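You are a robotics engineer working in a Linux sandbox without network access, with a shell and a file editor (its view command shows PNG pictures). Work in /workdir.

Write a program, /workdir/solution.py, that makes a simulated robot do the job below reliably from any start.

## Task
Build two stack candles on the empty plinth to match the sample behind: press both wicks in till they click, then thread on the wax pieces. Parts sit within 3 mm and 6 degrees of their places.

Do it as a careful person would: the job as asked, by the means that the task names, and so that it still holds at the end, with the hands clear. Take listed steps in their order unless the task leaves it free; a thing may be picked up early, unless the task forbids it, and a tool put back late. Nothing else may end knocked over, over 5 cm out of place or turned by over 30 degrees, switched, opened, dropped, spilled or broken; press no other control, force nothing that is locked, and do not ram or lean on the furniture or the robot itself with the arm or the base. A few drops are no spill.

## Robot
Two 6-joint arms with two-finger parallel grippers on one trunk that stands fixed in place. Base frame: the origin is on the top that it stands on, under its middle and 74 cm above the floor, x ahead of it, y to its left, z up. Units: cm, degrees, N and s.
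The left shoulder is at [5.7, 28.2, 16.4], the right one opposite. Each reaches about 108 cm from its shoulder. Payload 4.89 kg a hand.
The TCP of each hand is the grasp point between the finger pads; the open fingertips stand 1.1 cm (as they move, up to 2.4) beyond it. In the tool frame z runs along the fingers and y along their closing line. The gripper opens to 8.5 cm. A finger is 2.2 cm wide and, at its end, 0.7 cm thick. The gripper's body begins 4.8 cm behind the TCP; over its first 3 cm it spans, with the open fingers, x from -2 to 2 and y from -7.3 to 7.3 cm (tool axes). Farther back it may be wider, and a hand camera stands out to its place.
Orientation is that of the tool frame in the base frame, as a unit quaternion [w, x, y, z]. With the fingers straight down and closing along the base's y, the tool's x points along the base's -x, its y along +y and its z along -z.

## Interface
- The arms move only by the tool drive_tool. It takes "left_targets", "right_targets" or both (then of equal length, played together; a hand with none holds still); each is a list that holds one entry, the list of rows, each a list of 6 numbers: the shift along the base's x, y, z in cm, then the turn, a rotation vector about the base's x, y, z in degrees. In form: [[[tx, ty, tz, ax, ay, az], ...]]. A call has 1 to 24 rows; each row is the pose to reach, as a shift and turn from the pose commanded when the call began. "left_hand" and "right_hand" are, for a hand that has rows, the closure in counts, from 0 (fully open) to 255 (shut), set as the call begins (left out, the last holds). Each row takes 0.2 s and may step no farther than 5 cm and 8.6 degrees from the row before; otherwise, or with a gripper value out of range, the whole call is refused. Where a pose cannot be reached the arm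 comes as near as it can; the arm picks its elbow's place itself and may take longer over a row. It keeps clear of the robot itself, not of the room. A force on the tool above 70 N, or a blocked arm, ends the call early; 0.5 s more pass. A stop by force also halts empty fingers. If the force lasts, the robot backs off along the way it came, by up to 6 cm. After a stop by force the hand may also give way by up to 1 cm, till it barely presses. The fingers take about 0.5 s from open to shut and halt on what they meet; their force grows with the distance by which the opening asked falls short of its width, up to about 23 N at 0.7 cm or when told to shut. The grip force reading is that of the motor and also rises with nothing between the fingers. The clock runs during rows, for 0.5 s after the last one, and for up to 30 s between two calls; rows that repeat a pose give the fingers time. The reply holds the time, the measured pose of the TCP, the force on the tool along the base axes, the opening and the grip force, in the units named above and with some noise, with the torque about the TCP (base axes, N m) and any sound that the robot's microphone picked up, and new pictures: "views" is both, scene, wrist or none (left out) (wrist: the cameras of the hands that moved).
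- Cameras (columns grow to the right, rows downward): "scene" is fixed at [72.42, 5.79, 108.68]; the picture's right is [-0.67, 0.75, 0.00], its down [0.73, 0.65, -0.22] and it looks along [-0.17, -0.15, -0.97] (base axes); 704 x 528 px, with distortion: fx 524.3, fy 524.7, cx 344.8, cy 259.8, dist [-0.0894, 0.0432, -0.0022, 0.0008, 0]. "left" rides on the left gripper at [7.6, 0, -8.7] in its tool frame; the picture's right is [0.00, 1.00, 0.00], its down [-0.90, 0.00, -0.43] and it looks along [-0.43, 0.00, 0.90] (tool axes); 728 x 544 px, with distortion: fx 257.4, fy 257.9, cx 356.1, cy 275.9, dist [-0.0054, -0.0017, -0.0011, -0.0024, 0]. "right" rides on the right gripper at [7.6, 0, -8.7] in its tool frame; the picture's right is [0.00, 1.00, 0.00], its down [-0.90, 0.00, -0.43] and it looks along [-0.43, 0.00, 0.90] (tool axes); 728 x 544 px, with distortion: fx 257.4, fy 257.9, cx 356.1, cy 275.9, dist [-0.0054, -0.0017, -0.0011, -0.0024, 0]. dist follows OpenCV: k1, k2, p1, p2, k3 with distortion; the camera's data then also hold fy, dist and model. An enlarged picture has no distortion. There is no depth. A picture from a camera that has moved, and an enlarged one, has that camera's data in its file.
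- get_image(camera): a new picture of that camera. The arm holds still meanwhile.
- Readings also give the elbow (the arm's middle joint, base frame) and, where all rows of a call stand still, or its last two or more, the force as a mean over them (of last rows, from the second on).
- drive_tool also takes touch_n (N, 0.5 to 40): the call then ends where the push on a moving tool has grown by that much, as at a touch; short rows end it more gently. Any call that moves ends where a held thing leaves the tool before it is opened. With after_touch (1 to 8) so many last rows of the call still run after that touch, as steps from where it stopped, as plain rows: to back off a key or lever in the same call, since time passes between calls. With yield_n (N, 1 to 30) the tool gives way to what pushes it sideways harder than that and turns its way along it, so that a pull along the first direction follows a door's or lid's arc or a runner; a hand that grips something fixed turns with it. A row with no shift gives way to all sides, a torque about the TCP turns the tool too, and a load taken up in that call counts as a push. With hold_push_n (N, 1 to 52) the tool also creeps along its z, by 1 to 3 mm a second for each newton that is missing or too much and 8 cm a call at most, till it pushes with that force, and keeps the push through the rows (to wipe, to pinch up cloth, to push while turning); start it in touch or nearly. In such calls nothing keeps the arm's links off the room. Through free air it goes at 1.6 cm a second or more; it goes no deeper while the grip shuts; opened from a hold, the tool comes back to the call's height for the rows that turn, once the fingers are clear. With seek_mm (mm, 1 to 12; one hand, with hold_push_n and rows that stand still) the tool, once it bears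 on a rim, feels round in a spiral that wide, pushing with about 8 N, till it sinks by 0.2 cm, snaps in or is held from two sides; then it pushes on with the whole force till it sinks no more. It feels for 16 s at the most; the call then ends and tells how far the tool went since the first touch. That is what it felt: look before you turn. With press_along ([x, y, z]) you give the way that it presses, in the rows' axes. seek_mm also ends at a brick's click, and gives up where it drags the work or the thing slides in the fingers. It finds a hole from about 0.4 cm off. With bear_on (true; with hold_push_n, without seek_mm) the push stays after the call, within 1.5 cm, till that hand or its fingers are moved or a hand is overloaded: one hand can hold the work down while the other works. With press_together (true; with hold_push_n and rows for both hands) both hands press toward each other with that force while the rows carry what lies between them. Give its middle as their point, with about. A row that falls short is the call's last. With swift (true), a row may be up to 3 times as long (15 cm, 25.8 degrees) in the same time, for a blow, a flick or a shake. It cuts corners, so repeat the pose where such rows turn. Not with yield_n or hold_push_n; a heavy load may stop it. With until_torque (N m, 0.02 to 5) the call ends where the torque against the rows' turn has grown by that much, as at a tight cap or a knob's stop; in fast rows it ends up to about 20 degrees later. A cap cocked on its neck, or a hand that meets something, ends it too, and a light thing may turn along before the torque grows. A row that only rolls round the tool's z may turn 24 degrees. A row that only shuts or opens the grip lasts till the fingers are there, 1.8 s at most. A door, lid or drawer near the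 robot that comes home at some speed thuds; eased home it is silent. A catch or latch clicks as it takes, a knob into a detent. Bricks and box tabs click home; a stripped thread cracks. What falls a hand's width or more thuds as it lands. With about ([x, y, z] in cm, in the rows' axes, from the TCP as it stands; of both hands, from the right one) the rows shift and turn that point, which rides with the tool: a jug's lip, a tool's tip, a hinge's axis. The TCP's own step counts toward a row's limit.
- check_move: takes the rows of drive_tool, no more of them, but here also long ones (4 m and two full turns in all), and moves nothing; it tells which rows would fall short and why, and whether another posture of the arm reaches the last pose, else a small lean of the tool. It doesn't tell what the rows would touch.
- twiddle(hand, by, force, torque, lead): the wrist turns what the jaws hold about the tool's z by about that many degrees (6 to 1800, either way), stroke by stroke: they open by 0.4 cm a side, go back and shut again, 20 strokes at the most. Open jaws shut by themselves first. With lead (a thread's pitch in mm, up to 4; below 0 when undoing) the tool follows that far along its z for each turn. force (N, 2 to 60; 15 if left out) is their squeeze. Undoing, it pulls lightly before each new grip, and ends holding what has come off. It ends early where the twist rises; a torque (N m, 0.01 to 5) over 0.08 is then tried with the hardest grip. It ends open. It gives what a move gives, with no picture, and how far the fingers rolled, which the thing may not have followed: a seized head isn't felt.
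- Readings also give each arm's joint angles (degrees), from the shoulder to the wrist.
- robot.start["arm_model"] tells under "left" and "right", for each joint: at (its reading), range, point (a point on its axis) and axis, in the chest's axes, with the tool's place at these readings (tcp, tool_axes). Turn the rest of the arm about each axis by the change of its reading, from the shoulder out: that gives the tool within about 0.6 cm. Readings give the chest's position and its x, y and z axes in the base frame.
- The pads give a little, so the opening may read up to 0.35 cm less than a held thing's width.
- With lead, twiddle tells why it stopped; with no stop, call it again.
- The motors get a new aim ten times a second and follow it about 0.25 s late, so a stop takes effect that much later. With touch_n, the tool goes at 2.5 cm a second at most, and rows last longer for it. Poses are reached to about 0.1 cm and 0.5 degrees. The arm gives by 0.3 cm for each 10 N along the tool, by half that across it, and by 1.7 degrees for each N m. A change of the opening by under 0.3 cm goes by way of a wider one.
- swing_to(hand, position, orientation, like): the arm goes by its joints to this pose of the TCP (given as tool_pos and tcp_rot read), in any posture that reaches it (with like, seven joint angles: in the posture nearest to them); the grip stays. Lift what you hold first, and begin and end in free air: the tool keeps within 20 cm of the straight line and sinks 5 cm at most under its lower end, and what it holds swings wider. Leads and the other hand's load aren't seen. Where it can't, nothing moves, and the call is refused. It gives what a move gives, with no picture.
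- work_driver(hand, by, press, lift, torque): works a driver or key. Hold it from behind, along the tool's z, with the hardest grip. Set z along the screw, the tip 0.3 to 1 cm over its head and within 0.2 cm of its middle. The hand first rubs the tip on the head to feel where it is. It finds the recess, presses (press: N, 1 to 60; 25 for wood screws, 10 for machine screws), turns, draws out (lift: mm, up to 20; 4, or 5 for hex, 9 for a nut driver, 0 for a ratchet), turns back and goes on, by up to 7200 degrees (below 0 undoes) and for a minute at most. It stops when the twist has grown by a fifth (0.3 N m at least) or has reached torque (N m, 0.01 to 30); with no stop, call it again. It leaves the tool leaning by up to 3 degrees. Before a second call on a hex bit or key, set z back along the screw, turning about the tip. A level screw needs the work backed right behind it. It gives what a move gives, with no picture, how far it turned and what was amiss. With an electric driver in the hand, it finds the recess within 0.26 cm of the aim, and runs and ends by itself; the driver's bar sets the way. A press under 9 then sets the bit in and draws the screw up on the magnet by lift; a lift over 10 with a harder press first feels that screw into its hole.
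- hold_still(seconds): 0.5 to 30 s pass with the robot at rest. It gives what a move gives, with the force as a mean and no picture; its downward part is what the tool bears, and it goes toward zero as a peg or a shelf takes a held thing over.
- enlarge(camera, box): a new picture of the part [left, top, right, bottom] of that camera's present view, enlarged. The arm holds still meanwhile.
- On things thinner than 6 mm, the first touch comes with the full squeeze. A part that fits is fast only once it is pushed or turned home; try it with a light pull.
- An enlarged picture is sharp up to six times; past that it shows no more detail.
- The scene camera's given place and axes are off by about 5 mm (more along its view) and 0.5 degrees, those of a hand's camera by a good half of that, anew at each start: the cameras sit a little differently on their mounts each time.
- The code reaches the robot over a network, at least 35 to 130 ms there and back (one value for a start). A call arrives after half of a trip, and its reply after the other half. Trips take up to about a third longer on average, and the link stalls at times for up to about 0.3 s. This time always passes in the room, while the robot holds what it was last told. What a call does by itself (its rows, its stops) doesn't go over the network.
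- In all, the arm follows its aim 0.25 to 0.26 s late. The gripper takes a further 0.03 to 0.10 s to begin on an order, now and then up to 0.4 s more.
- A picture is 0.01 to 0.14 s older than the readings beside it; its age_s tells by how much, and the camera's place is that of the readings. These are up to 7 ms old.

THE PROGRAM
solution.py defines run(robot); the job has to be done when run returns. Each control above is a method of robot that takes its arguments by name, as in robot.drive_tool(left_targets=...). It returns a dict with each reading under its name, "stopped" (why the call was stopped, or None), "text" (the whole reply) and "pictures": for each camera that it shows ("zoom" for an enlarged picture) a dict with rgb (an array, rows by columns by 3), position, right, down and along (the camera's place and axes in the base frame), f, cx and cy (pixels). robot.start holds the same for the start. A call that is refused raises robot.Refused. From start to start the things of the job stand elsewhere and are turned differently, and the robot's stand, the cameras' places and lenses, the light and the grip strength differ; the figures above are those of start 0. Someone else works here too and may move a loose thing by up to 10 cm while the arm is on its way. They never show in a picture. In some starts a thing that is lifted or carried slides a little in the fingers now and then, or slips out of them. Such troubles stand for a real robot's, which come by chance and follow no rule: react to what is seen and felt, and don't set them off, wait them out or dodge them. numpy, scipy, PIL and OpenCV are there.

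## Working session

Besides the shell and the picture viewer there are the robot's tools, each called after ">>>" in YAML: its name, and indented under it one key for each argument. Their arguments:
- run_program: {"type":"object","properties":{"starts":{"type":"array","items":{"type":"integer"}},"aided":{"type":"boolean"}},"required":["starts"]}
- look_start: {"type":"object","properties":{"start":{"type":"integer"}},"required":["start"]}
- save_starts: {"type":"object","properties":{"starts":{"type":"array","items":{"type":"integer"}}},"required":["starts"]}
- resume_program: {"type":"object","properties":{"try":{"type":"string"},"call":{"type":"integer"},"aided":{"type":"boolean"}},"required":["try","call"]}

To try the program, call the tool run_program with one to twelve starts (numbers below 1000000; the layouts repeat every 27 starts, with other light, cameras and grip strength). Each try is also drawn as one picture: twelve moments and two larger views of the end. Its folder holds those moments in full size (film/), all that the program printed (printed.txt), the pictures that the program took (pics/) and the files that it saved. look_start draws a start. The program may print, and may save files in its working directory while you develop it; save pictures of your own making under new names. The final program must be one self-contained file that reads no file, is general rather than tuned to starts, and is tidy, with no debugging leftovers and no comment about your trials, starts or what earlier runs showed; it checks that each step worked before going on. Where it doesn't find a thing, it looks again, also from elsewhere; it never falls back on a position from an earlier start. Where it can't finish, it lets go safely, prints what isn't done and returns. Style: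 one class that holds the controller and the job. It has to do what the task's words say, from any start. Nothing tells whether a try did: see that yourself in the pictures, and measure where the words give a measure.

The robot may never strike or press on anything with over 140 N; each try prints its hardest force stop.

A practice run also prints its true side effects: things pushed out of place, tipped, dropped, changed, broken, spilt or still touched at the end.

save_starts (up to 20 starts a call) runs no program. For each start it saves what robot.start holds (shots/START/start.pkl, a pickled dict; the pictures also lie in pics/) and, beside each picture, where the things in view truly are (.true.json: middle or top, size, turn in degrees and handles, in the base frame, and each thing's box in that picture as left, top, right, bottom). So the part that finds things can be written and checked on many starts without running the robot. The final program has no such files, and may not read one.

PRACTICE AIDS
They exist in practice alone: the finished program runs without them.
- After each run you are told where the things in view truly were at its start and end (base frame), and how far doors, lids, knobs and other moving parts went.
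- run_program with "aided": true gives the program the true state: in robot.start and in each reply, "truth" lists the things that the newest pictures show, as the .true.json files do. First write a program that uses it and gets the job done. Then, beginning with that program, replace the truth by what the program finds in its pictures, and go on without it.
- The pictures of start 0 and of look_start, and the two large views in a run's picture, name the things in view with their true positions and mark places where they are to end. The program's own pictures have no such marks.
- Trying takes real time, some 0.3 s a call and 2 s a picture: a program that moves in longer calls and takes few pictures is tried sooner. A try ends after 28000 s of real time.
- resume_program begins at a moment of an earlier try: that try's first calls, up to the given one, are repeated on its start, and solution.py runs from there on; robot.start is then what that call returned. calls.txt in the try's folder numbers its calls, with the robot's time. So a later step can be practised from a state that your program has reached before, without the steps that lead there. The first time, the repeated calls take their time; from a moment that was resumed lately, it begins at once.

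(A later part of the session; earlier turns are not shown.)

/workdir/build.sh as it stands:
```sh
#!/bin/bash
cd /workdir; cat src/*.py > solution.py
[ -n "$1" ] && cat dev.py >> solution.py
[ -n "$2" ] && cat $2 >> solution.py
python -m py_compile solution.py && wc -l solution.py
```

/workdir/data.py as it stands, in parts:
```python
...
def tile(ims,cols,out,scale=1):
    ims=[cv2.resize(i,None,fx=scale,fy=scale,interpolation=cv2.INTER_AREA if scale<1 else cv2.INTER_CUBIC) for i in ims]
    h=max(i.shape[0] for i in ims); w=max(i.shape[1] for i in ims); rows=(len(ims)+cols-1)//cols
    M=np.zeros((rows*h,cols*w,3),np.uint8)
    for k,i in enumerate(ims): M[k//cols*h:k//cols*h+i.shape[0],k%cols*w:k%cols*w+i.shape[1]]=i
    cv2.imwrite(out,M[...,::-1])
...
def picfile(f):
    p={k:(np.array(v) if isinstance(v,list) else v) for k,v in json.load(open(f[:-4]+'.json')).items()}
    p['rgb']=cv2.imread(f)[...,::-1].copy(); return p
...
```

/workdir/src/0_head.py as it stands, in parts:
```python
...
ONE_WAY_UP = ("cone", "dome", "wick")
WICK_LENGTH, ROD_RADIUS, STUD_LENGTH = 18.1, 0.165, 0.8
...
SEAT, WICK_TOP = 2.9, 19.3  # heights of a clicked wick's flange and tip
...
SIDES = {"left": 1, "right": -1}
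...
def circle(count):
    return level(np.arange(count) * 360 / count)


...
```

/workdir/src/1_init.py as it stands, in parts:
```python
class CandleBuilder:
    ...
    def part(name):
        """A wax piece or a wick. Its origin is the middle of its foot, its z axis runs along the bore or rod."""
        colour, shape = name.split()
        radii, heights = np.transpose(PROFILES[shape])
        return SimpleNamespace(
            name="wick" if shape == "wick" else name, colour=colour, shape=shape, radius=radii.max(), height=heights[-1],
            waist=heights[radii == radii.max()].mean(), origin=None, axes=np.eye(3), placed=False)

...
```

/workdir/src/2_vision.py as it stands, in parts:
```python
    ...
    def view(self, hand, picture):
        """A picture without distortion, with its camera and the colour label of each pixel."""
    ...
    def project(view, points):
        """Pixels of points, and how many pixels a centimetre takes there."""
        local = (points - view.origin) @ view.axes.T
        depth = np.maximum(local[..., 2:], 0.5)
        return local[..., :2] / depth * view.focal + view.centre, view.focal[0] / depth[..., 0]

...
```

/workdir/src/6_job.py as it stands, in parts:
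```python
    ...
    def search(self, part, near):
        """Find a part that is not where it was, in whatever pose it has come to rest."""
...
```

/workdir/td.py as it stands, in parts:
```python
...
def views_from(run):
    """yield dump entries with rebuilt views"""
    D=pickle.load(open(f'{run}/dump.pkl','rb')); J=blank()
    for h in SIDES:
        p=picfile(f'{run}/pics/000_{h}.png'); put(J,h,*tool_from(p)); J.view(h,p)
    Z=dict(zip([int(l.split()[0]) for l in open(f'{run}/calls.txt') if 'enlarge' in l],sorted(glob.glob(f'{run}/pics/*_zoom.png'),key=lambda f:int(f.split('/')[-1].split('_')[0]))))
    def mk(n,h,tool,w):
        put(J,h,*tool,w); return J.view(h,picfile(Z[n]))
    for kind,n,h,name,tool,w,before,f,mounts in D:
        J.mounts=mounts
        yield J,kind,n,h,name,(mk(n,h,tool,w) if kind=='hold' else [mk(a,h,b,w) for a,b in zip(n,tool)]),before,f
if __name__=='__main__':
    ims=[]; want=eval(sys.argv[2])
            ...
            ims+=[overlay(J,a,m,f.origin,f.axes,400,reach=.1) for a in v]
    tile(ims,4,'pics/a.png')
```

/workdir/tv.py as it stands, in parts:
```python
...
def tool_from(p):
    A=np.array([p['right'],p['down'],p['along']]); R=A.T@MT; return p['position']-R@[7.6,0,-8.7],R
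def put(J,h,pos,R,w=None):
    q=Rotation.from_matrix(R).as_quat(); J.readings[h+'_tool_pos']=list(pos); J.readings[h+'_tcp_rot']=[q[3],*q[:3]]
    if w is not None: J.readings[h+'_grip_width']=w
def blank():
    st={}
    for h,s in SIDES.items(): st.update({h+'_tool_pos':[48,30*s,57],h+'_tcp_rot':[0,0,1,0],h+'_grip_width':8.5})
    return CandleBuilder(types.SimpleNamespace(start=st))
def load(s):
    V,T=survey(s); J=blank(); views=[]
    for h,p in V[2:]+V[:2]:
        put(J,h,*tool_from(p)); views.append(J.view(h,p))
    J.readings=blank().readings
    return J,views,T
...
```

```bash
cd /workdir
for s in 1 4 7; do echo "#### $s"; python - <<E
import re
L=open('runs/025_start$s/log.txt').read().split('== ')[3:]
for b in L:
    name=b.split('\n')[0]; o=[]
    for l in b.split('\n'):
        if ' hold ' in l: o.append(re.search(r' d .*?\] lean .*?\]',l).group(0))
        if ' target ' in l: o.append('t'+re.search(r'\[ ?\d+\.\d* .*?\]',l[10:]).group(0)[:14]+' hd'+re.search(r'heading (\d+)',l).group(1))
        if ' align ' in l: o.append('al'+l.split()[2])
        if ' in ' in l and 'ahead' in l: o.append(str([round(100*float(x)) for x in l.split('[')[-1][:-1].split()]))
        if 'pop' in l: o.append('POP')
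    print(name[:14].ljust(14),re.sub(' +',' ',' '.join(o)))
E
done
cat > t_bore.py <<'E'
from td import *
def bores(run):
    D=pickle.load(open(f'{run}/dump.pkl','rb')); J=blank()
    for h in SIDES:
        p=picfile(f'{run}/pics/000_{h}.png'); put(J,h,*tool_from(p)); J.view(h,p)
    Z=dict(zip([int(l.split()[0]) for l in open(f'{run}/calls.txt') if 'enlarge' in l],sorted(glob.glob(f'{run}/pics/*_zoom.png'),key=lambda f:int(f.split('/')[-1].split('_')[0]))))
    for kind,n,h,name,tool,w,(x),f,mounts in D:
        if kind=='bore':
            J.mounts=mounts; put(J,h,*tool,w); yield J,name,J.view(h,picfile(Z[n])),x
if __name__=='__main__':
  ims=[]
  for run in sys.argv[1:]:
    for J,name,v,(o,A,seat,e,ok) in bores(run):
        p,R=v.tool; part=J.part(name); top=p+R@(o+A[:,2]*part.height); im=v.rgb.clip(0,255).astype(np.uint8).copy()
        for c,r,col in ((top,.55 if part.shape not in ONE_WAY_UP else .28,(255,255,255)),(np.r_[seat[:2],WICK_TOP],ROD_RADIUS,(255,0,0))):
            for u in J.project(v,c+r*circle(24))[0]: cv2.circle(im,tuple(u.round().astype(int)),2,col,-1)
        c=J.project(v,top)[0].round().astype(int); im=cv2.getRectSubPix(im,(260,260),(float(c[0]),float(c[1])))
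        cv2.putText(im,('ok ' if ok else 'POP ')+str((e*100).round().astype(int)),(5,20),0,.6,(255,255,255),2); ims.append(im)
  tile(ims,6,'pics/a.png')
E
python t_bore.py runs/025_start*
```

```text
#### 1
orange drum 1   d [ 0.03 -0.11 -0. ] lean [-0.1 -1. ] t[34.53 -7.69 1 hd180 al4 [2, -1] [4, -1] [5, 5]
green disc 0    d [-0.05 -0.01 -0. ] lean [0.1 0.2] t[ 33.53 -17.79 hd165 al1 [2, 0] [3, -2] POP [2, 0]
pink ball 0     d [-0. 0.02 -0.13] lean [ 0.2 -0.3] t[ 33.52 -17.78 hd150 al4 [1, 1] [3, 2] [1, -4]
pink spindle 1  d [-0.25 0.01 -0.04] lean [ 0.2 -0.3] t[34.54 -7.82 1 hd195 al1 [1, 0] [-2, 1] [1, -3]
yellow spindle  d [-0.03 0.09 0.05] lean [ 0.2 -1.7] t[ 33.48 -17.78 hd135 al1 [2, -2] [5, -2] [3, -7]
blue disc 1     d [-0.19 -0.03 -0.05] lean [ 0.1 -0.2] t[34.51 -7.83 1 hd180 al5 [0, -2] [3, -2] POP [2, -4]
green cone 1    d [-0.01 0.04 0.04] lean [0.3 0.5] t[34.49 -7.84 1 hd180 al1 [-2, 0] [0, 1] [4, 2]
purple drum 0   d [-0.08 -0.02 -0.1 ] lean [0. 0.8] t[ 33.55 -17.8 hd165 al2 [1, 2] [-1, 2] [1, -2]
yellow ball 1   d [ 0.17 -0. 0.09] lean [-0.1 -0.3] t[34.51 -7.84 1 hd180 al2 [1, 0] [4, 0] [6, -1]
orange cone 0   d [0.02 0.03 0.05] lean [0.2 0.8] t[ 33.48 -17.78 hd135 al5 [-1, -2] [-3, -1] [2, 0]
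purple dome 1   d [-0.04 0. 0.21] lean [ 0.2 -1. ] t[34.49 -7.84 1 hd165 al3 [-2, 0] [-2, -3] [0, -3]
cream dome 0    d [ 0.05 0.03 -0.01] lean [ 0.1 -1.1] t[ 33.54 -17.79 hd165 al4 [2, -1] [-2, -2] [-2, -4]
#### 4
orange drum 1   d [ 0.04 0.06 -0.1 ] lean [-0. 0.] t[31.75 2.94 1 hd165 al3 [-2, 0] [2, 2] [2, 0]
green disc 0    d [-0.11 -0.04 0.1 ] lean [-0.1 0.4] t[29.98 -6.9 1 hd150 al1 [-1, 1] [1, 4] [4, 2]
pink ball 0     d [-0.18 -0.26 0.02] lean [0. 0.6] t[30.08 -6.68 1 hd165 al3 [2, -1] [1, 0] [1, -3]
pink spindle 1  d [ 0.02 -0.21 -0.04] lean [0.2 2.1] t[31.79 3.21 1 hd195 al3 [0, 0] [1, 2] [3, 1]
yellow spindle  d [-0.07 -0.3 0.11] lean [0. 2.] t[30.06 -6.65 1 hd165 al3 [0, 2] [1, 2] POP [0, -3]
blue disc 1     d [-0.02 -0.12 0.18] lean [-0.2 -0.1] t[31.75 3.19 1 hd210 al6 [0, -2] [0, 0] [4, 1]
green cone 1    d [-0.21 0.01 0.03] lean [-0. 0.1] t[31.73 3.02 1 hd210 al4 [2, 0] [7, 2] [7, 4]
purple drum 0   d [-0.17 -0.05 0.17] lean [-0.1 0.6] t[29.97 -6.91 1 hd150 al1 [1, -1] [5, 0] [1, 3]
yellow ball 1   d [-0.07 -0.02 0.11] lean [-0.1 0.3] t[31.78 2.97 1 hd165 al4 [-2, -1] [-7, 3] [-6, 1]
orange cone 0   d [-0.22 -0.06 -0.09] lean [-0.1 0.1] t[29.99 -6.89 1 hd150 al4 [1, 0] [0, -1] [2, -4]
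purple dome 1   d [ 0.03 -0.21 0.01] lean [ 0. -1.1] t[31.8 3.21 1 hd195 al5 [2, 2] [2, 0] [0, 0]
cream dome 0    d [ 0.16 -0.03 0.14] lean [ 0.1 -1.3] t[29.94 -6.87 1 hd165 al2 [0, -1] [2, -2] [0, -1]
#### 7
green disc 0    d [ 0.03 0.01 -0.05] lean [0.1 0.1] t[43.61 13.03 1 hd105 al1 [0, 0] [0, 1] [1, -2]
orange drum 1   d [-0.07 0.09 -0.01] lean [-0. -0.1] t[33.75 11.33 1 hd135 al3 [-1, -1] [2, 0] [-3, -1]
pink ball 0     d [ 0.01 -0.03 -0.06] lean [0.1 0.1] t[43.52 13.02 1 hd210 al2 [0, -1] [-2, 4] [0, 2]
pink spindle 1  d [-0.15 0.03 -0.23] lean [0.3 0.9] t[33.76 11.33 1 hd120 al2 [-2, -1] [1, -2] [-1, -2]
yellow spindle  d [ 0.08 0.09 -0.09] lean [-0.1 -1.5] t[43.62 12.96 1 hd165 al3 [0, 1] [1, 1] POP [1, 2]
blue disc 1     d [-0.17 0.08 -0.12] lean [0. 0.1] t[33.76 11.3 1 hd120 al1 [0, 0] [0, -1] [2, 1]
green cone 1    d [-0.01 0.09 -0.05] lean [-0.1 0.4] t[33.75 11.32 1 hd120 al1 [-1, -2] [1, -3] POP [4, -2]
purple drum 0   d [ 0.05 -0.03 -0.04] lean [0.1 0.3] t[43.5 12.99 1 hd225 al7 [1, 2] [1, 4] POP [1, 1]
yellow ball 1   d [-0.05 0.13 -0.06] lean [-0.2 -1. ] t[33.75 11.31 1 hd120 al3 [1, 0] [-1, -2] [-1, -2]
orange cone 0   d [0.01 0.07 0.09] lean [0.1 0.3] t[43.62 12.94 1 hd135 al1 [1, 1] [3, 2] [2, 1]
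cream dome 0    d [-0.16 0.04 0.05] lean [ 0.1 -0.8] t[43.62 12.98 1 hd180 al4 [-1, 1] [2, 1] [-4, 2]
purple dome 1   d [ 0.14 0.09 -0.08] lean [-0.2 0.4] t[33.74 11.3 1 hd120 al1 [2, 2] [3, 2] [-2, 0]
```

View /workdir/pics/a.png

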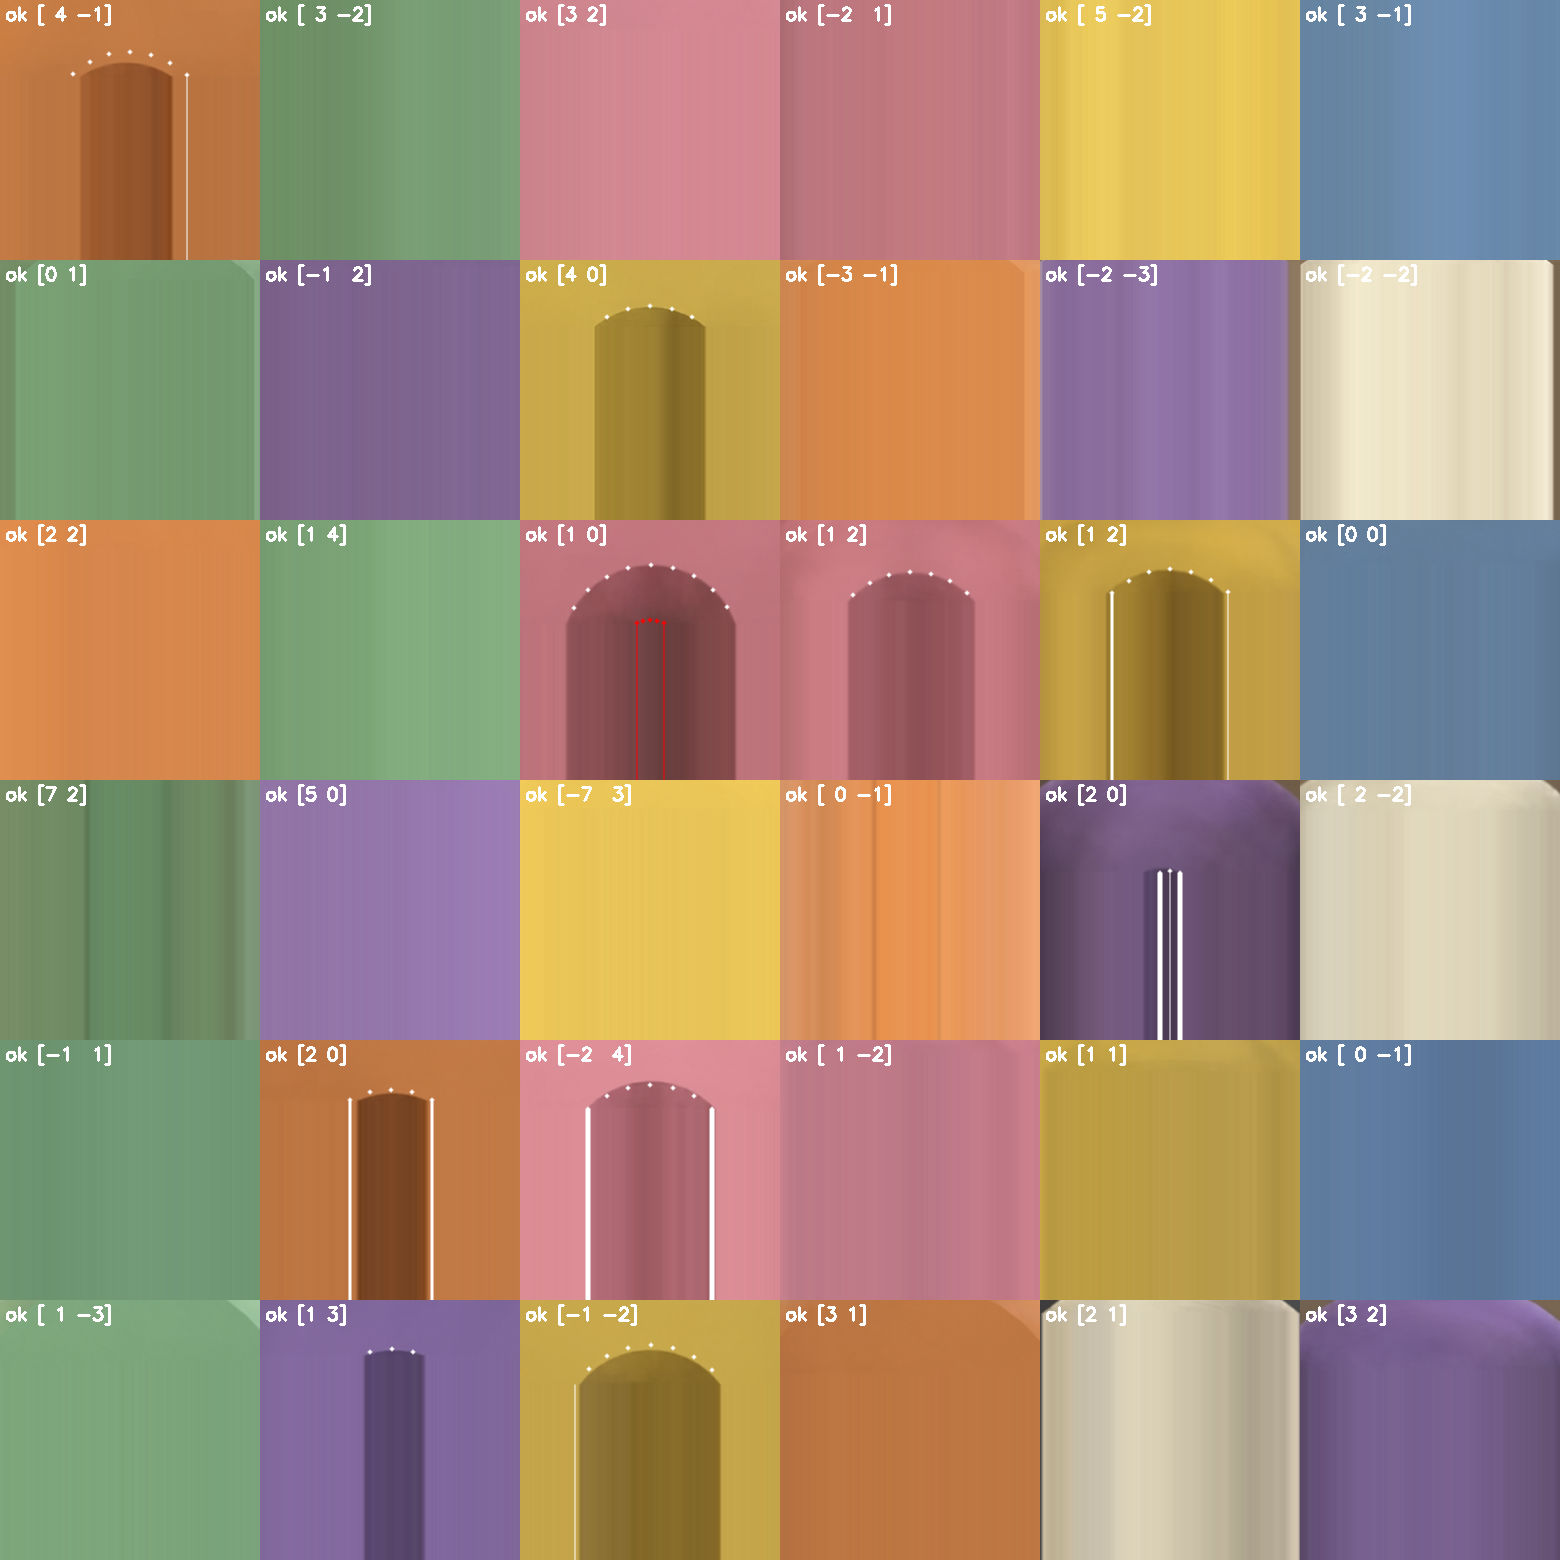

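```bash
cd /workdir && ./build.sh dev; awk '/== wick/{c++} c==2' runs/025_start4/log.txt | head -42 | cut -c1-150; echo ...; grep -A9 "== purple dome" runs/025_start4/log.txt | cut -c1-150;  echo ...; grep -A14 "== yellow spindle" runs/025_start7/log.txt | cut -c1-150; head -12 runs/025_start7/log.txt | cut -c1-150
```

```text
1240 solution.py
[48|65] == wick 0
[48|65]  grasp [26.7 13.7 -0. ] right True [195.  50.] room 1.8
[50|69]  look True moved [-0.   -0.16  0.  ] err [ 0.04 -0.04 -0.05] tilt 0.0/0 score 0.89
[52|71]  look True moved [-0.13  0.03 -0.  ] err [-0.08 -0.01 -0.05] tilt 0.0/0 score 0.75
[55|78]  search [27.7 13.8  9.5]
[56|78]    STOPPED stopped in row 1 (right hand): the held thing left the tool; the commanded pose is now the measured one
[56|78]  search [29.8 -6.8  0. ]
[66|96]  found [26.7 14.   0. ] err [ 0.02 -0.03 -0.05] tilt 0.0/0 score 0.76
[66|96]  grasp [26.7 14.   0. ] right True [195.  50.] room 2.0
[69|101]  look True moved [-0.02 -0.03 -0.  ] err [-0.   -0.06 -0.05] tilt 0.0/0 score 0.86
[71|103]  look True moved [-0.11  0.   -0.  ] err [-0.11 -0.06 -0.05] tilt 0.0/0 score 0.74
[79|117]  hold True d [-0.08  0.04  0.14] lean [-0.2 -0.4] o 0.74 h 0.00 r 0.76 w 3.75 err [ 0.15 -0.1   0.  ] tilt 0.3/0
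[79|117]  target [29.9  -6.9  -0.08] off [ 0.05 -0.12] lean 0.0 h 0.88 r 0.00 heading 150 []
[82|121]  align 2 [ 0.01 -0.02] [30.77 -7.39  6.16] lean 0.2
[84|126]    heard snap
[84|126]    touch 2.5 True [30.79, -7.44, 4.33] [0.5, -1.2, -3.2] 3.78
[84|126]  let go at [ 0.07 -0.19  0.01]
[87|128]  seated True 0.92 err [ 0.05  0.12 -0.05] tilt 0.0/0
[87|128] == orange drum 1
[87|128]  grasp [56.4 -1.8  0. ] right True [165.  50.] room 3.9
[90|133]  look True moved [-0.09 -0.06 -0.  ] err [ 0.05 -0.03  0.  ] tilt 0.0/0 score 0.78
[97|145]  hold True d [ 0.04  0.06 -0.1 ] lean [-0.  0.] o 0.54 h 0.75 r 0.00 w 3.61 err [ 0.17 -0.06 -0.05] tilt 0.0/0
[97|145]  target [31.75  2.94 19.3 ] off [ 0.07 -0.11] lean 0.0 h 0.00 r 0.92 heading 165 [([31.6, 3.0, 10.3], 0)]
[101|151]  align 3 [ 0.02 -0.01] [32.89  2.7  23.54] lean 0.0
[101|151]      in -1.50 ahead/left [-0.02   0.001]
[102|153]      in 2.87 ahead/left [0.016 0.021]
[104|159]      in 16.11 ahead/left [0.021 0.002]
[104|159]  let go at [ 0.05 -0.1   0.29]
[107|162]  seated True 0.92 err [ 0.08  0.05 -0.  ] tilt 0.0/0
[107|162] == green disc 0
[107|162]  grasp [ 35.  -18.8   0. ] right True [165.  50.] room 2.7
[110|166]  look True moved [ 0.07  0.01 -0.  ] err [0.09 0.01 0.  ] tilt 0.0/0 score 0.79
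[113|173]    STOPPED stopped in row 4 (right hand): the held thing left the tool; the commanded pose is now the measured one
[113|173]  search [ 35.8 -19.2   8.6]
[124|192]  found [ 34.8 -18.8   0. ] err [0.05 0.02 0.  ] tilt 0.0/0 score 0.80
[124|192]  grasp [ 34.8 -18.8   0. ] right True [165.  50.] room 2.8
[127|196]  look True moved [-0.    0.01  0.  ] err [0.05 0.02 0.  ] tilt 0.0/0 score 0.78
[134|208]  hold True d [-0.11 -0.04  0.1 ] lean [-0.1  0.4] o 0.82 h 0.79 r 0.00 w 5.4 err [ 0.19 -0.   -0.04] tilt 0.4/0
[134|208]  target [29.98 -6.9  19.3 ] off [ 0.14 -0.12] lean 0.0 h 0.00 r 0.92 heading 150 [([29.8, -6.9, 10.3], 0)]
[136|210]  align 1 [ 0.   -0.02] [30.63 -7.31 23.13] lean 0.1
[136|210]      in -1.49 ahead/left [-0.009  0.014]
[137|212]      in 1.73 ahead/left [0.012 0.038]
...
[312|499] == purple dome 1
[312|499]  grasp [34.3 29.3  0. ] right True [165.  50.] room 4.2
[315|505]  look True moved [-0.01 -0.17  0.  ] err [ 0.06 -0.08  0.  ] tilt 0.0/0 score 0.82
[319|513]  search [34.3 29.1  0. ]
[332|539]  found [32.9 29.7 -0. ] err [ 0.11  0.14 -0.  ] tilt 0.0/0 score 0.65
[332|539]  grasp [32.9 29.7 -0. ] left True [195.  50.] room 4.2
[335|544]  look True moved [-0.03  0.03  0.  ] err [0.09 0.18 0.  ] tilt 0.0/0 score 0.81
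[342|556]  hold True d [ 0.03 -0.21  0.01] lean [ 0.  -1.1] o 0.74 h 0.76 r 0.00 w 3.08 err [0.17 0.17 0.03] tilt 1.1/0
[342|556]  target [31.8   3.21 19.3 ] off [0.12 0.16] lean 0.0 h 0.00 r 0.58 heading 195 [([31.6, 3.0, 10.3], 0)]
[348|564]  align 5 [-0.01 -0.02] [32.99  3.24 23.35] lean 0.3
...
[153|241] == yellow spindle 0
[153|241]  grasp [49.2 44.3 -0. ] left True [165.  50.] room 3.8
[156|248]  look False moved [ 4.38 -0.93 -0.  ] err [-0.09 -0.05 -0.  ] tilt 0.0/0 score 0.81
[156|248]  grasp [53.6 43.3 -0. ] left True [135.  50.] room 2.4
[158|251]  look False moved [ 4.12 -0.93  0.  ] err [ 0.03 -0.09 -0.  ] tilt 0.0/0 score 0.76
[158|251]  grasp [57.7 42.4 -0. ] left True [165.  50.] room 2.1
[160|254]  look True moved [-0.02  0.04 -0.  ] err [ 0.02 -0.04 -0.  ] tilt 0.0/0 score 0.78
[167|266]  hold True d [ 0.08  0.09 -0.09] lean [-0.1 -1.5] o 0.76 h 0.71 r 0.00 w 4.9 err [-0.04  0.01 -0.16] tilt 1.5/3
[167|266]  target [43.62 12.96 19.3 ] off [ 0.03 -0.05] lean 0.0 h 0.00 r 0.92 heading 165 [([43.6, 13.0, 10.3], 0)]
[171|272]  align 3 [-0.   -0.01] [44.59 12.72 23.28] lean 0.2
[171|272]      in -1.39 ahead/left [0.001 0.008]
[172|274]      in 2.46 ahead/left [0.011 0.011]
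[174|278]    heard pop
[174|278]      in 11.21 ahead/left [0.009 0.021]
[175|280]    heard snap
[14|18] == wick 0
[14|18]  grasp [29.4 31.3 -0. ] left True [180.  50.] room 2.4
[17|27]  look True moved [-0.06 -0.02  0.  ] err [-0.13 -0.04 -0.05] tilt 0.0/0 score 0.88
[19|28]  look True moved [-0.17 -0.01 -0.  ] err [-0.29 -0.05 -0.05] tilt 0.0/0 score 0.71
[26|40]  hold True d [-0.28  0.09 -0.08] lean [ 0.  -0.6] o 0.76 h 0.00 r 0.64 w 3.77 err [-0.07 -0.06  0.01] tilt 0.8/1
[26|40]  target [43.58 12.97 -0.08] off [-0.01 -0.04] lean 0.0 h 0.89 r 0.00 heading 180 []
[29|44]  align 2 [0.01 0.01] [44.39 13.04  6.25] lean 0.3
[31|47]    touch 2.5 True [44.41, 12.98, 5.04] [0.6, 0.2, -1.5] 3.77
[39|53]    heard snap
[39|53]  pressed 8 4.51 [0.9, 0.1, -1.1] [0.09, 0.06, 0.0]
[39|53]  let go at [ 0.06 -0.07 -0.02]
[42|55]  seated True 0.94 err [-0.01  0.01 -0.05] tilt 0.0/0
```

>>> run_program:
  starts: [3,8,14,16]
  aided: true

```text
start 3: the program ran to its end; ended at 635 s after 467 calls; force stops 0; side effects: none; picture: runs/026_start3/film.png
truly, at the start (base frame, cm): candle plinth middle [31.6, -14.1, 1.0], turned 108.0 degrees; green wax disc middle [44.3, -65.5, 0.8], turned 166.0 degrees; pink wax ball middle [28.2, 5.2, 1.7], turned -140.0 degrees; yellow wax spindle middle [41.8, 4.8, 1.2], turned -64.0 degrees; purple wax drum middle [46.6, -22.9, 1.4], turned -13.0 degrees; orange wax cone middle [46.9, -16.7, 1.4], turned 94.0 degrees; cream wax dome middle [52.7, -13.5, 1.0], turned 163.0 degrees; orange wax drum middle [39.3, -14.8, 1.4], turned -30.0 degrees; pink wax spindle middle [40.5, -42.9, 1.2], turned 100.0 degrees; blue wax disc middle [52.4, 21.7, 0.8], turned 66.0 degrees; green wax cone middle [18.3, -7.1, 1.4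], turned -103.0 degrees; yellow wax ball middle [40.5, -22.9, 1.7], turned 9.0 degrees; purple wax dome middle [46.4, 14.0, 1.0], turned 80.0 degrees; brass footed wick middle [22.0, -34.0, 9.1], turned 70.0 degrees; brass footed wick middle [43.3, -4.6, 9.1], turned 67.0 degrees
truly, at the end (base frame, cm): candle plinth middle [31.6, -14.1, 1.0], turned 108.0 degrees; green wax disc middle [33.1, -18.9, 3.7], turned 149.0 degrees; pink wax ball middle [33.2, -18.9, 6.2], turned -156.0 degrees; yellow wax spindle middle [33.1, -18.8, 9.1], turned -122.0 degrees; purple wax drum middle [33.2, -18.9, 11.7], turned -9.0 degrees; orange wax cone middle [33.2, -18.9, 14.5], turned 96.0 degrees; cream wax dome middle [33.2, -18.9, 16.9], turned 163.0 degrees; orange wax drum middle [39.3, -14.8, 1.4], turned -30.0 degrees; pink wax spindle middle [40.5, -42.9, 1.2], turned 100.0 degrees; blue wax disc middle [52.4, 21.7, 0.8], turned 66.0 degrees; green wax cone middle [18.3, -7.1, 1.4], turned -103.0 degrees; yellow wax ball middle [40.5, -22.9, 1.7], turned 9.0 degrees; purple wax dome middle [46.4, 14.0, 1.0], turned 80.0 degrees; brass footed wick middle [52.5, 4.1, 9.1], turned 15.0 degrees; brass footed wick middle [33.2, -18.9, 10.3], turned 35.0 degrees
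wick: the wick met something above its seat
wick: the wick met something above its seat
wick: the wick met something above its seat
wick: the wick met something above its seat
wick: the wick met something above its seat
wick: the wick met something above its seat
wick: the wick met something above its seat
wick: the wick met something above its seat
wick: the wick met something above its seat
wick: the wick met something above its seat
wick: the wick met something above its seat
wick: the wick met something above its seat
wick: the wick met something above its seat
wick: the wick met something above its seat
wick: the wick met something above its seat
Candle 1: done
Candle 2: wick not in place, orange drum not in place, pink spindle not in place, blue disc not in place, green cone not in place, yellow ball not in place, purple dome not in place, wick not clicked
|D.|s.|.|.|.|M.|.|. 467 calls 635 s 1089 real

start 8: the program ran to its end; ended at 570 s after 334 calls; force stops 0; side effects: none; picture: runs/026_start8/film.png
truly, at the start (base frame, cm): candle plinth middle [32.0, 1.0, 1.0], turned 90.0 degrees; green wax disc middle [35.8, -31.3, 0.8], turned 118.0 degrees; pink wax ball middle [53.5, 40.6, 1.7], turned -93.0 degrees; yellow wax spindle middle [23.9, 22.7, 1.2], turned -43.0 degrees; purple wax drum middle [50.2, -6.9, 1.4], turned -93.0 degrees; orange wax cone middle [48.8, 22.1, 1.4], turned -40.0 degrees; cream wax dome middle [55.1, -40.8, 1.0], turned -154.0 degrees; orange wax drum middle [23.8, 4.0, 1.4], turned 86.0 degrees; pink wax spindle middle [50.7, -23.9, 1.2], turned 3.0 degrees; blue wax disc middle [54.5, 30.3, 0.8], turned 158.0 degrees; green wax cone middle [50.8, 1.1, 1.4], turned -175.0 degrees; yellow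 wax ball middle [43.5, -14.0, 1.7], turned -44.0 degrees; purple wax dome middle [43.4, -6.5, 1.0], turned 156.0 degrees; brass footed wick middle [35.2, -17.4, 9.1], turned 126.0 degrees; brass footed wick middle [47.5, 8.2, 9.1], turned -171.0 degrees
truly, at the end (base frame, cm): candle plinth middle [32.0, 1.0, 1.0], turned 90.0 degrees; green wax disc middle [32.1, -4.0, 3.7], turned 125.0 degrees; pink wax ball middle [32.0, -4.0, 6.2], turned -93.0 degrees; yellow wax spindle middle [32.0, -4.0, 9.1], turned -41.0 degrees; purple wax drum middle [32.1, -4.1, 11.7], turned -123.0 degrees; orange wax cone middle [32.0, -4.0, 14.5], turned -43.0 degrees; cream wax dome middle [32.1, -4.1, 16.9], turned -172.0 degrees; orange wax drum middle [32.1, 6.0, 4.3], turned -2.0 degrees; pink wax spindle middle [32.1, 6.0, 6.9], turned 2.0 degrees; blue wax disc middle [32.0, 6.0, 8.9], turned 174.0 degrees; green wax cone middle [32.0, 6.0, 11.1], turned 171.0 degrees; yellow wax ball middle [32.1, 6.0, 14.2], turned -42.0 degrees; purple wax dome middle [32.0, 5.9, 16.9], turned 153.0 degrees; brass footed wick middle [32.0, -4.0, 10.3], turned 143.0 degrees; brass footed wick middle [32.0, 6.0, 10.3], turned 173.0 degrees
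green cone: stopped in row 1 (left hand): the held thing left the tool; the commanded pose is now the measured one
Candle 1: done
Candle 2: done
|s.|s.|D.S.|.|ps.|ps.|.|.|SXS.|ps.|.|.|.|ps. 334 calls 570 s 948 real

start 14: the program ran to its end; ended at 737 s after 352 calls; force stops 0; side effects: none; picture: runs/026_start14/film.png
truly, at the start (base frame, cm): candle plinth middle [43.3, 8.1, 1.0], turned 101.0 degrees; green wax disc middle [58.5, -1.3, 0.8], turned 133.0 degrees; pink wax ball middle [57.5, 41.8, 1.7], turned -60.0 degrees; yellow wax spindle middle [53.8, 27.1, 1.2], turned 84.0 degrees; purple wax drum middle [48.5, -25.5, 1.4], turned -91.0 degrees; orange wax cone middle [16.5, 38.3, 1.4], turned -14.0 degrees; cream wax dome middle [51.5, 18.1, 1.0], turned -82.0 degrees; orange wax drum middle [54.9, 35.3, 1.4], turned 178.0 degrees; pink wax spindle middle [55.3, 12.5, 1.2], turned -27.0 degrees; blue wax disc middle [31.8, 32.2, 0.8], turned 141.0 degrees; green wax cone middle [43.6, -5.7, 1.4], turned 130.0 degrees; yellow wax ball middle [51.5, 3.3, 1.7], turned -17.0 degrees; purple wax dome middle [57.2, 19.4, 1.0], turned 58.0 degrees; brass footed wick middle [36.3, -11.1, 9.1], turned 99.0 degrees; brass footed wick middle [38.6, 32.1, 9.1], turned -84.0 degrees; finished sample middle [31.7, 15.4, 12.2], turned 95.0 degrees
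truly, at the end (base frame, cm): candle plinth middle [43.3, 8.1, 1.0], turned 101.0 degrees; green wax disc middle [58.5, -1.3, 0.8], turned 133.0 degrees; pink wax ball middle [57.5, 41.8, 1.7], turned -60.0 degrees; yellow wax spindle middle [53.8, 27.1, 1.2], turned 84.0 degrees; purple wax drum middle [48.5, -25.5, 1.4], turned -91.0 degrees; orange wax cone middle [16.5, 38.3, 1.4], turned -14.0 degrees; cream wax dome middle [51.5, 18.1, 1.0], turned -82.0 degrees; orange wax drum middle [54.9, 35.3, 1.4], turned 178.0 degrees; pink wax spindle middle [55.3, 12.5, 1.2], turned -27.0 degrees; blue wax disc middle [31.8, 32.2, 0.8], turned 141.0 degrees; green wax cone middle [43.6, -5.7, 1.4], turned 130.0 degrees; yellow wax ball middle [51.5, 3.3, 1.7], turned -17.0 degrees; purple wax dome middle [57.2, 19.4, 1.0], turned 58.0 degrees; brass footed wick middle [30.6, -11.7, 9.1], turned -49.0 degrees; brass footed wick middle [53.6, -13.9, 9.1], turned -83.0 degrees
wick: stopped in row 20 (right hand): the held thing left the tool; the commanded pose is now the measured one
Candle 1: wick not in place, green disc not in place, pink ball not in place, yellow spindle not in place, purple drum not in place, orange cone not in place, cream dome not in place, wick not clicked
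Candle 2: wick not in place, orange drum not in place, pink spindle not in place, blue disc not in place, green cone not in place, yellow ball not in place, purple dome not in place, wick not clicked
|D.SD.SD.SDXSD.SD.SD.SD.S|D.SSMD.SD.SD.SD.SD.SD.SD. 352 calls 737 s 1031 real

start 16: the program ran to its end; ended at 398 s after 242 calls; force stops 0; side effects: none; picture: runs/026_start16/film.png
truly, at the start (base frame, cm): candle plinth middle [11.3, -1.5, 1.0], turned 89.0 degrees; green wax disc middle [38.4, -2.2, 0.8], turned 127.0 degrees; pink wax ball middle [36.1, 40.9, 1.7], turned 21.0 degrees; yellow wax spindle middle [40.1, 14.4, 1.2], turned -24.0 degrees; purple wax drum middle [30.1, -3.3, 1.4], turned 17.0 degrees; orange wax cone middle [34.9, 7.0, 1.4], turned -101.0 degrees; cream wax dome middle [19.2, -26.9, 1.0], turned -17.0 degrees; orange wax drum middle [24.9, 9.4, 1.4], turned -126.0 degrees; pink wax spindle middle [22.1, -18.1, 1.2], turned 125.0 degrees; blue wax disc middle [16.5, 34.0, 0.8], turned -148.0 degrees; green wax cone middle [32.6, -22.0, 1.4], turned -170.0 degrees; yellow wax ball middle [5.8, -28.6, 1.7], turned 164.0 degrees; purple wax dome middle [24.2, 29.4, 1.0], turned 37.0 degrees; brass footed wick middle [9.2, -18.4, 9.1], turned 62.0 degrees; brass footed wick middle [12.7, 18.2, 9.1], turned 129.0 degrees
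truly, at the end (base frame, cm): candle plinth middle [11.3, -1.5, 1.0], turned 89.0 degrees; green wax disc middle [11.3, -6.6, 3.7], turned 128.0 degrees; pink wax ball middle [11.3, -6.5, 6.2], turned 36.0 degrees; yellow wax spindle middle [11.3, -6.5, 9.1], turned -25.0 degrees; purple wax drum middle [11.3, -6.5, 11.7], turned 30.0 degrees; orange wax cone middle [11.2, -6.5, 14.5], turned -99.0 degrees; cream wax dome middle [11.3, -6.5, 16.9], turned -17.0 degrees; orange wax drum middle [11.4, 3.5, 4.3], turned -171.0 degrees; pink wax spindle middle [11.3, 3.5, 6.9], turned 124.0 degrees; blue wax disc middle [37.8, 27.0, 0.8], turned 155.0 degrees; green wax cone middle [32.6, -22.0, 1.4], turned -170.0 degrees; yellow wax ball middle [5.8, -28.6, 1.7], turned 164.0 degrees; purple wax dome middle [24.2, 29.4, 1.0], turned 37.0 degrees; brass footed wick middle [11.3, -6.5, 10.3], turned 32.0 degrees; brass footed wick middle [11.4, 3.5, 10.3], turned 129.0 degrees
blue disc: the arm fell short of its aim
blue disc: the arm fell short of its aim
blue disc: the arm fell short of its aim
blue disc: the arm fell short of its aim
blue disc: the arm fell short of its aim
blue disc: the arm fell short of its aim
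blue disc: the arm fell short of its aim
blue disc: the arm fell short of its aim
blue disc: the arm fell short of its aim
blue disc: the arm fell short of its aim
blue disc: the arm fell short of its aim
blue disc: the arm fell short of its aim
blue disc: the arm fell short of its aim
blue disc: the arm fell short of its aim
blue disc: the arm fell short of its aim
Candle 1: done
Candle 2: blue disc not in place, green cone not in place, yellow ball not in place, purple dome not in place
|s.|s.|ps.|.|.|.|.|D.|.|.|. 242 calls 398 s 688 real
```

```bash
cd /workdir; ls; wc -l src/*
```

```text
__pycache__
base.py
build.sh
col.py
col2.py
data.py
dev.py
exp.py
mont.py
pics
runs
shots
solution.py
src
start0
survey.py
t1.py
t_T.py
t_bore.py
t_dbg.py
t_find.py
t_hold.py
t_plan.py
td.py
tp.py
tv.py
tv2.py
  153 src/0_head.py
   52 src/1_init.py
  178 src/2_vision.py
  181 src/3_find.py
  138 src/4_arm.py
   65 src/5_move.py
  400 src/6_job.py
 1167 total
```

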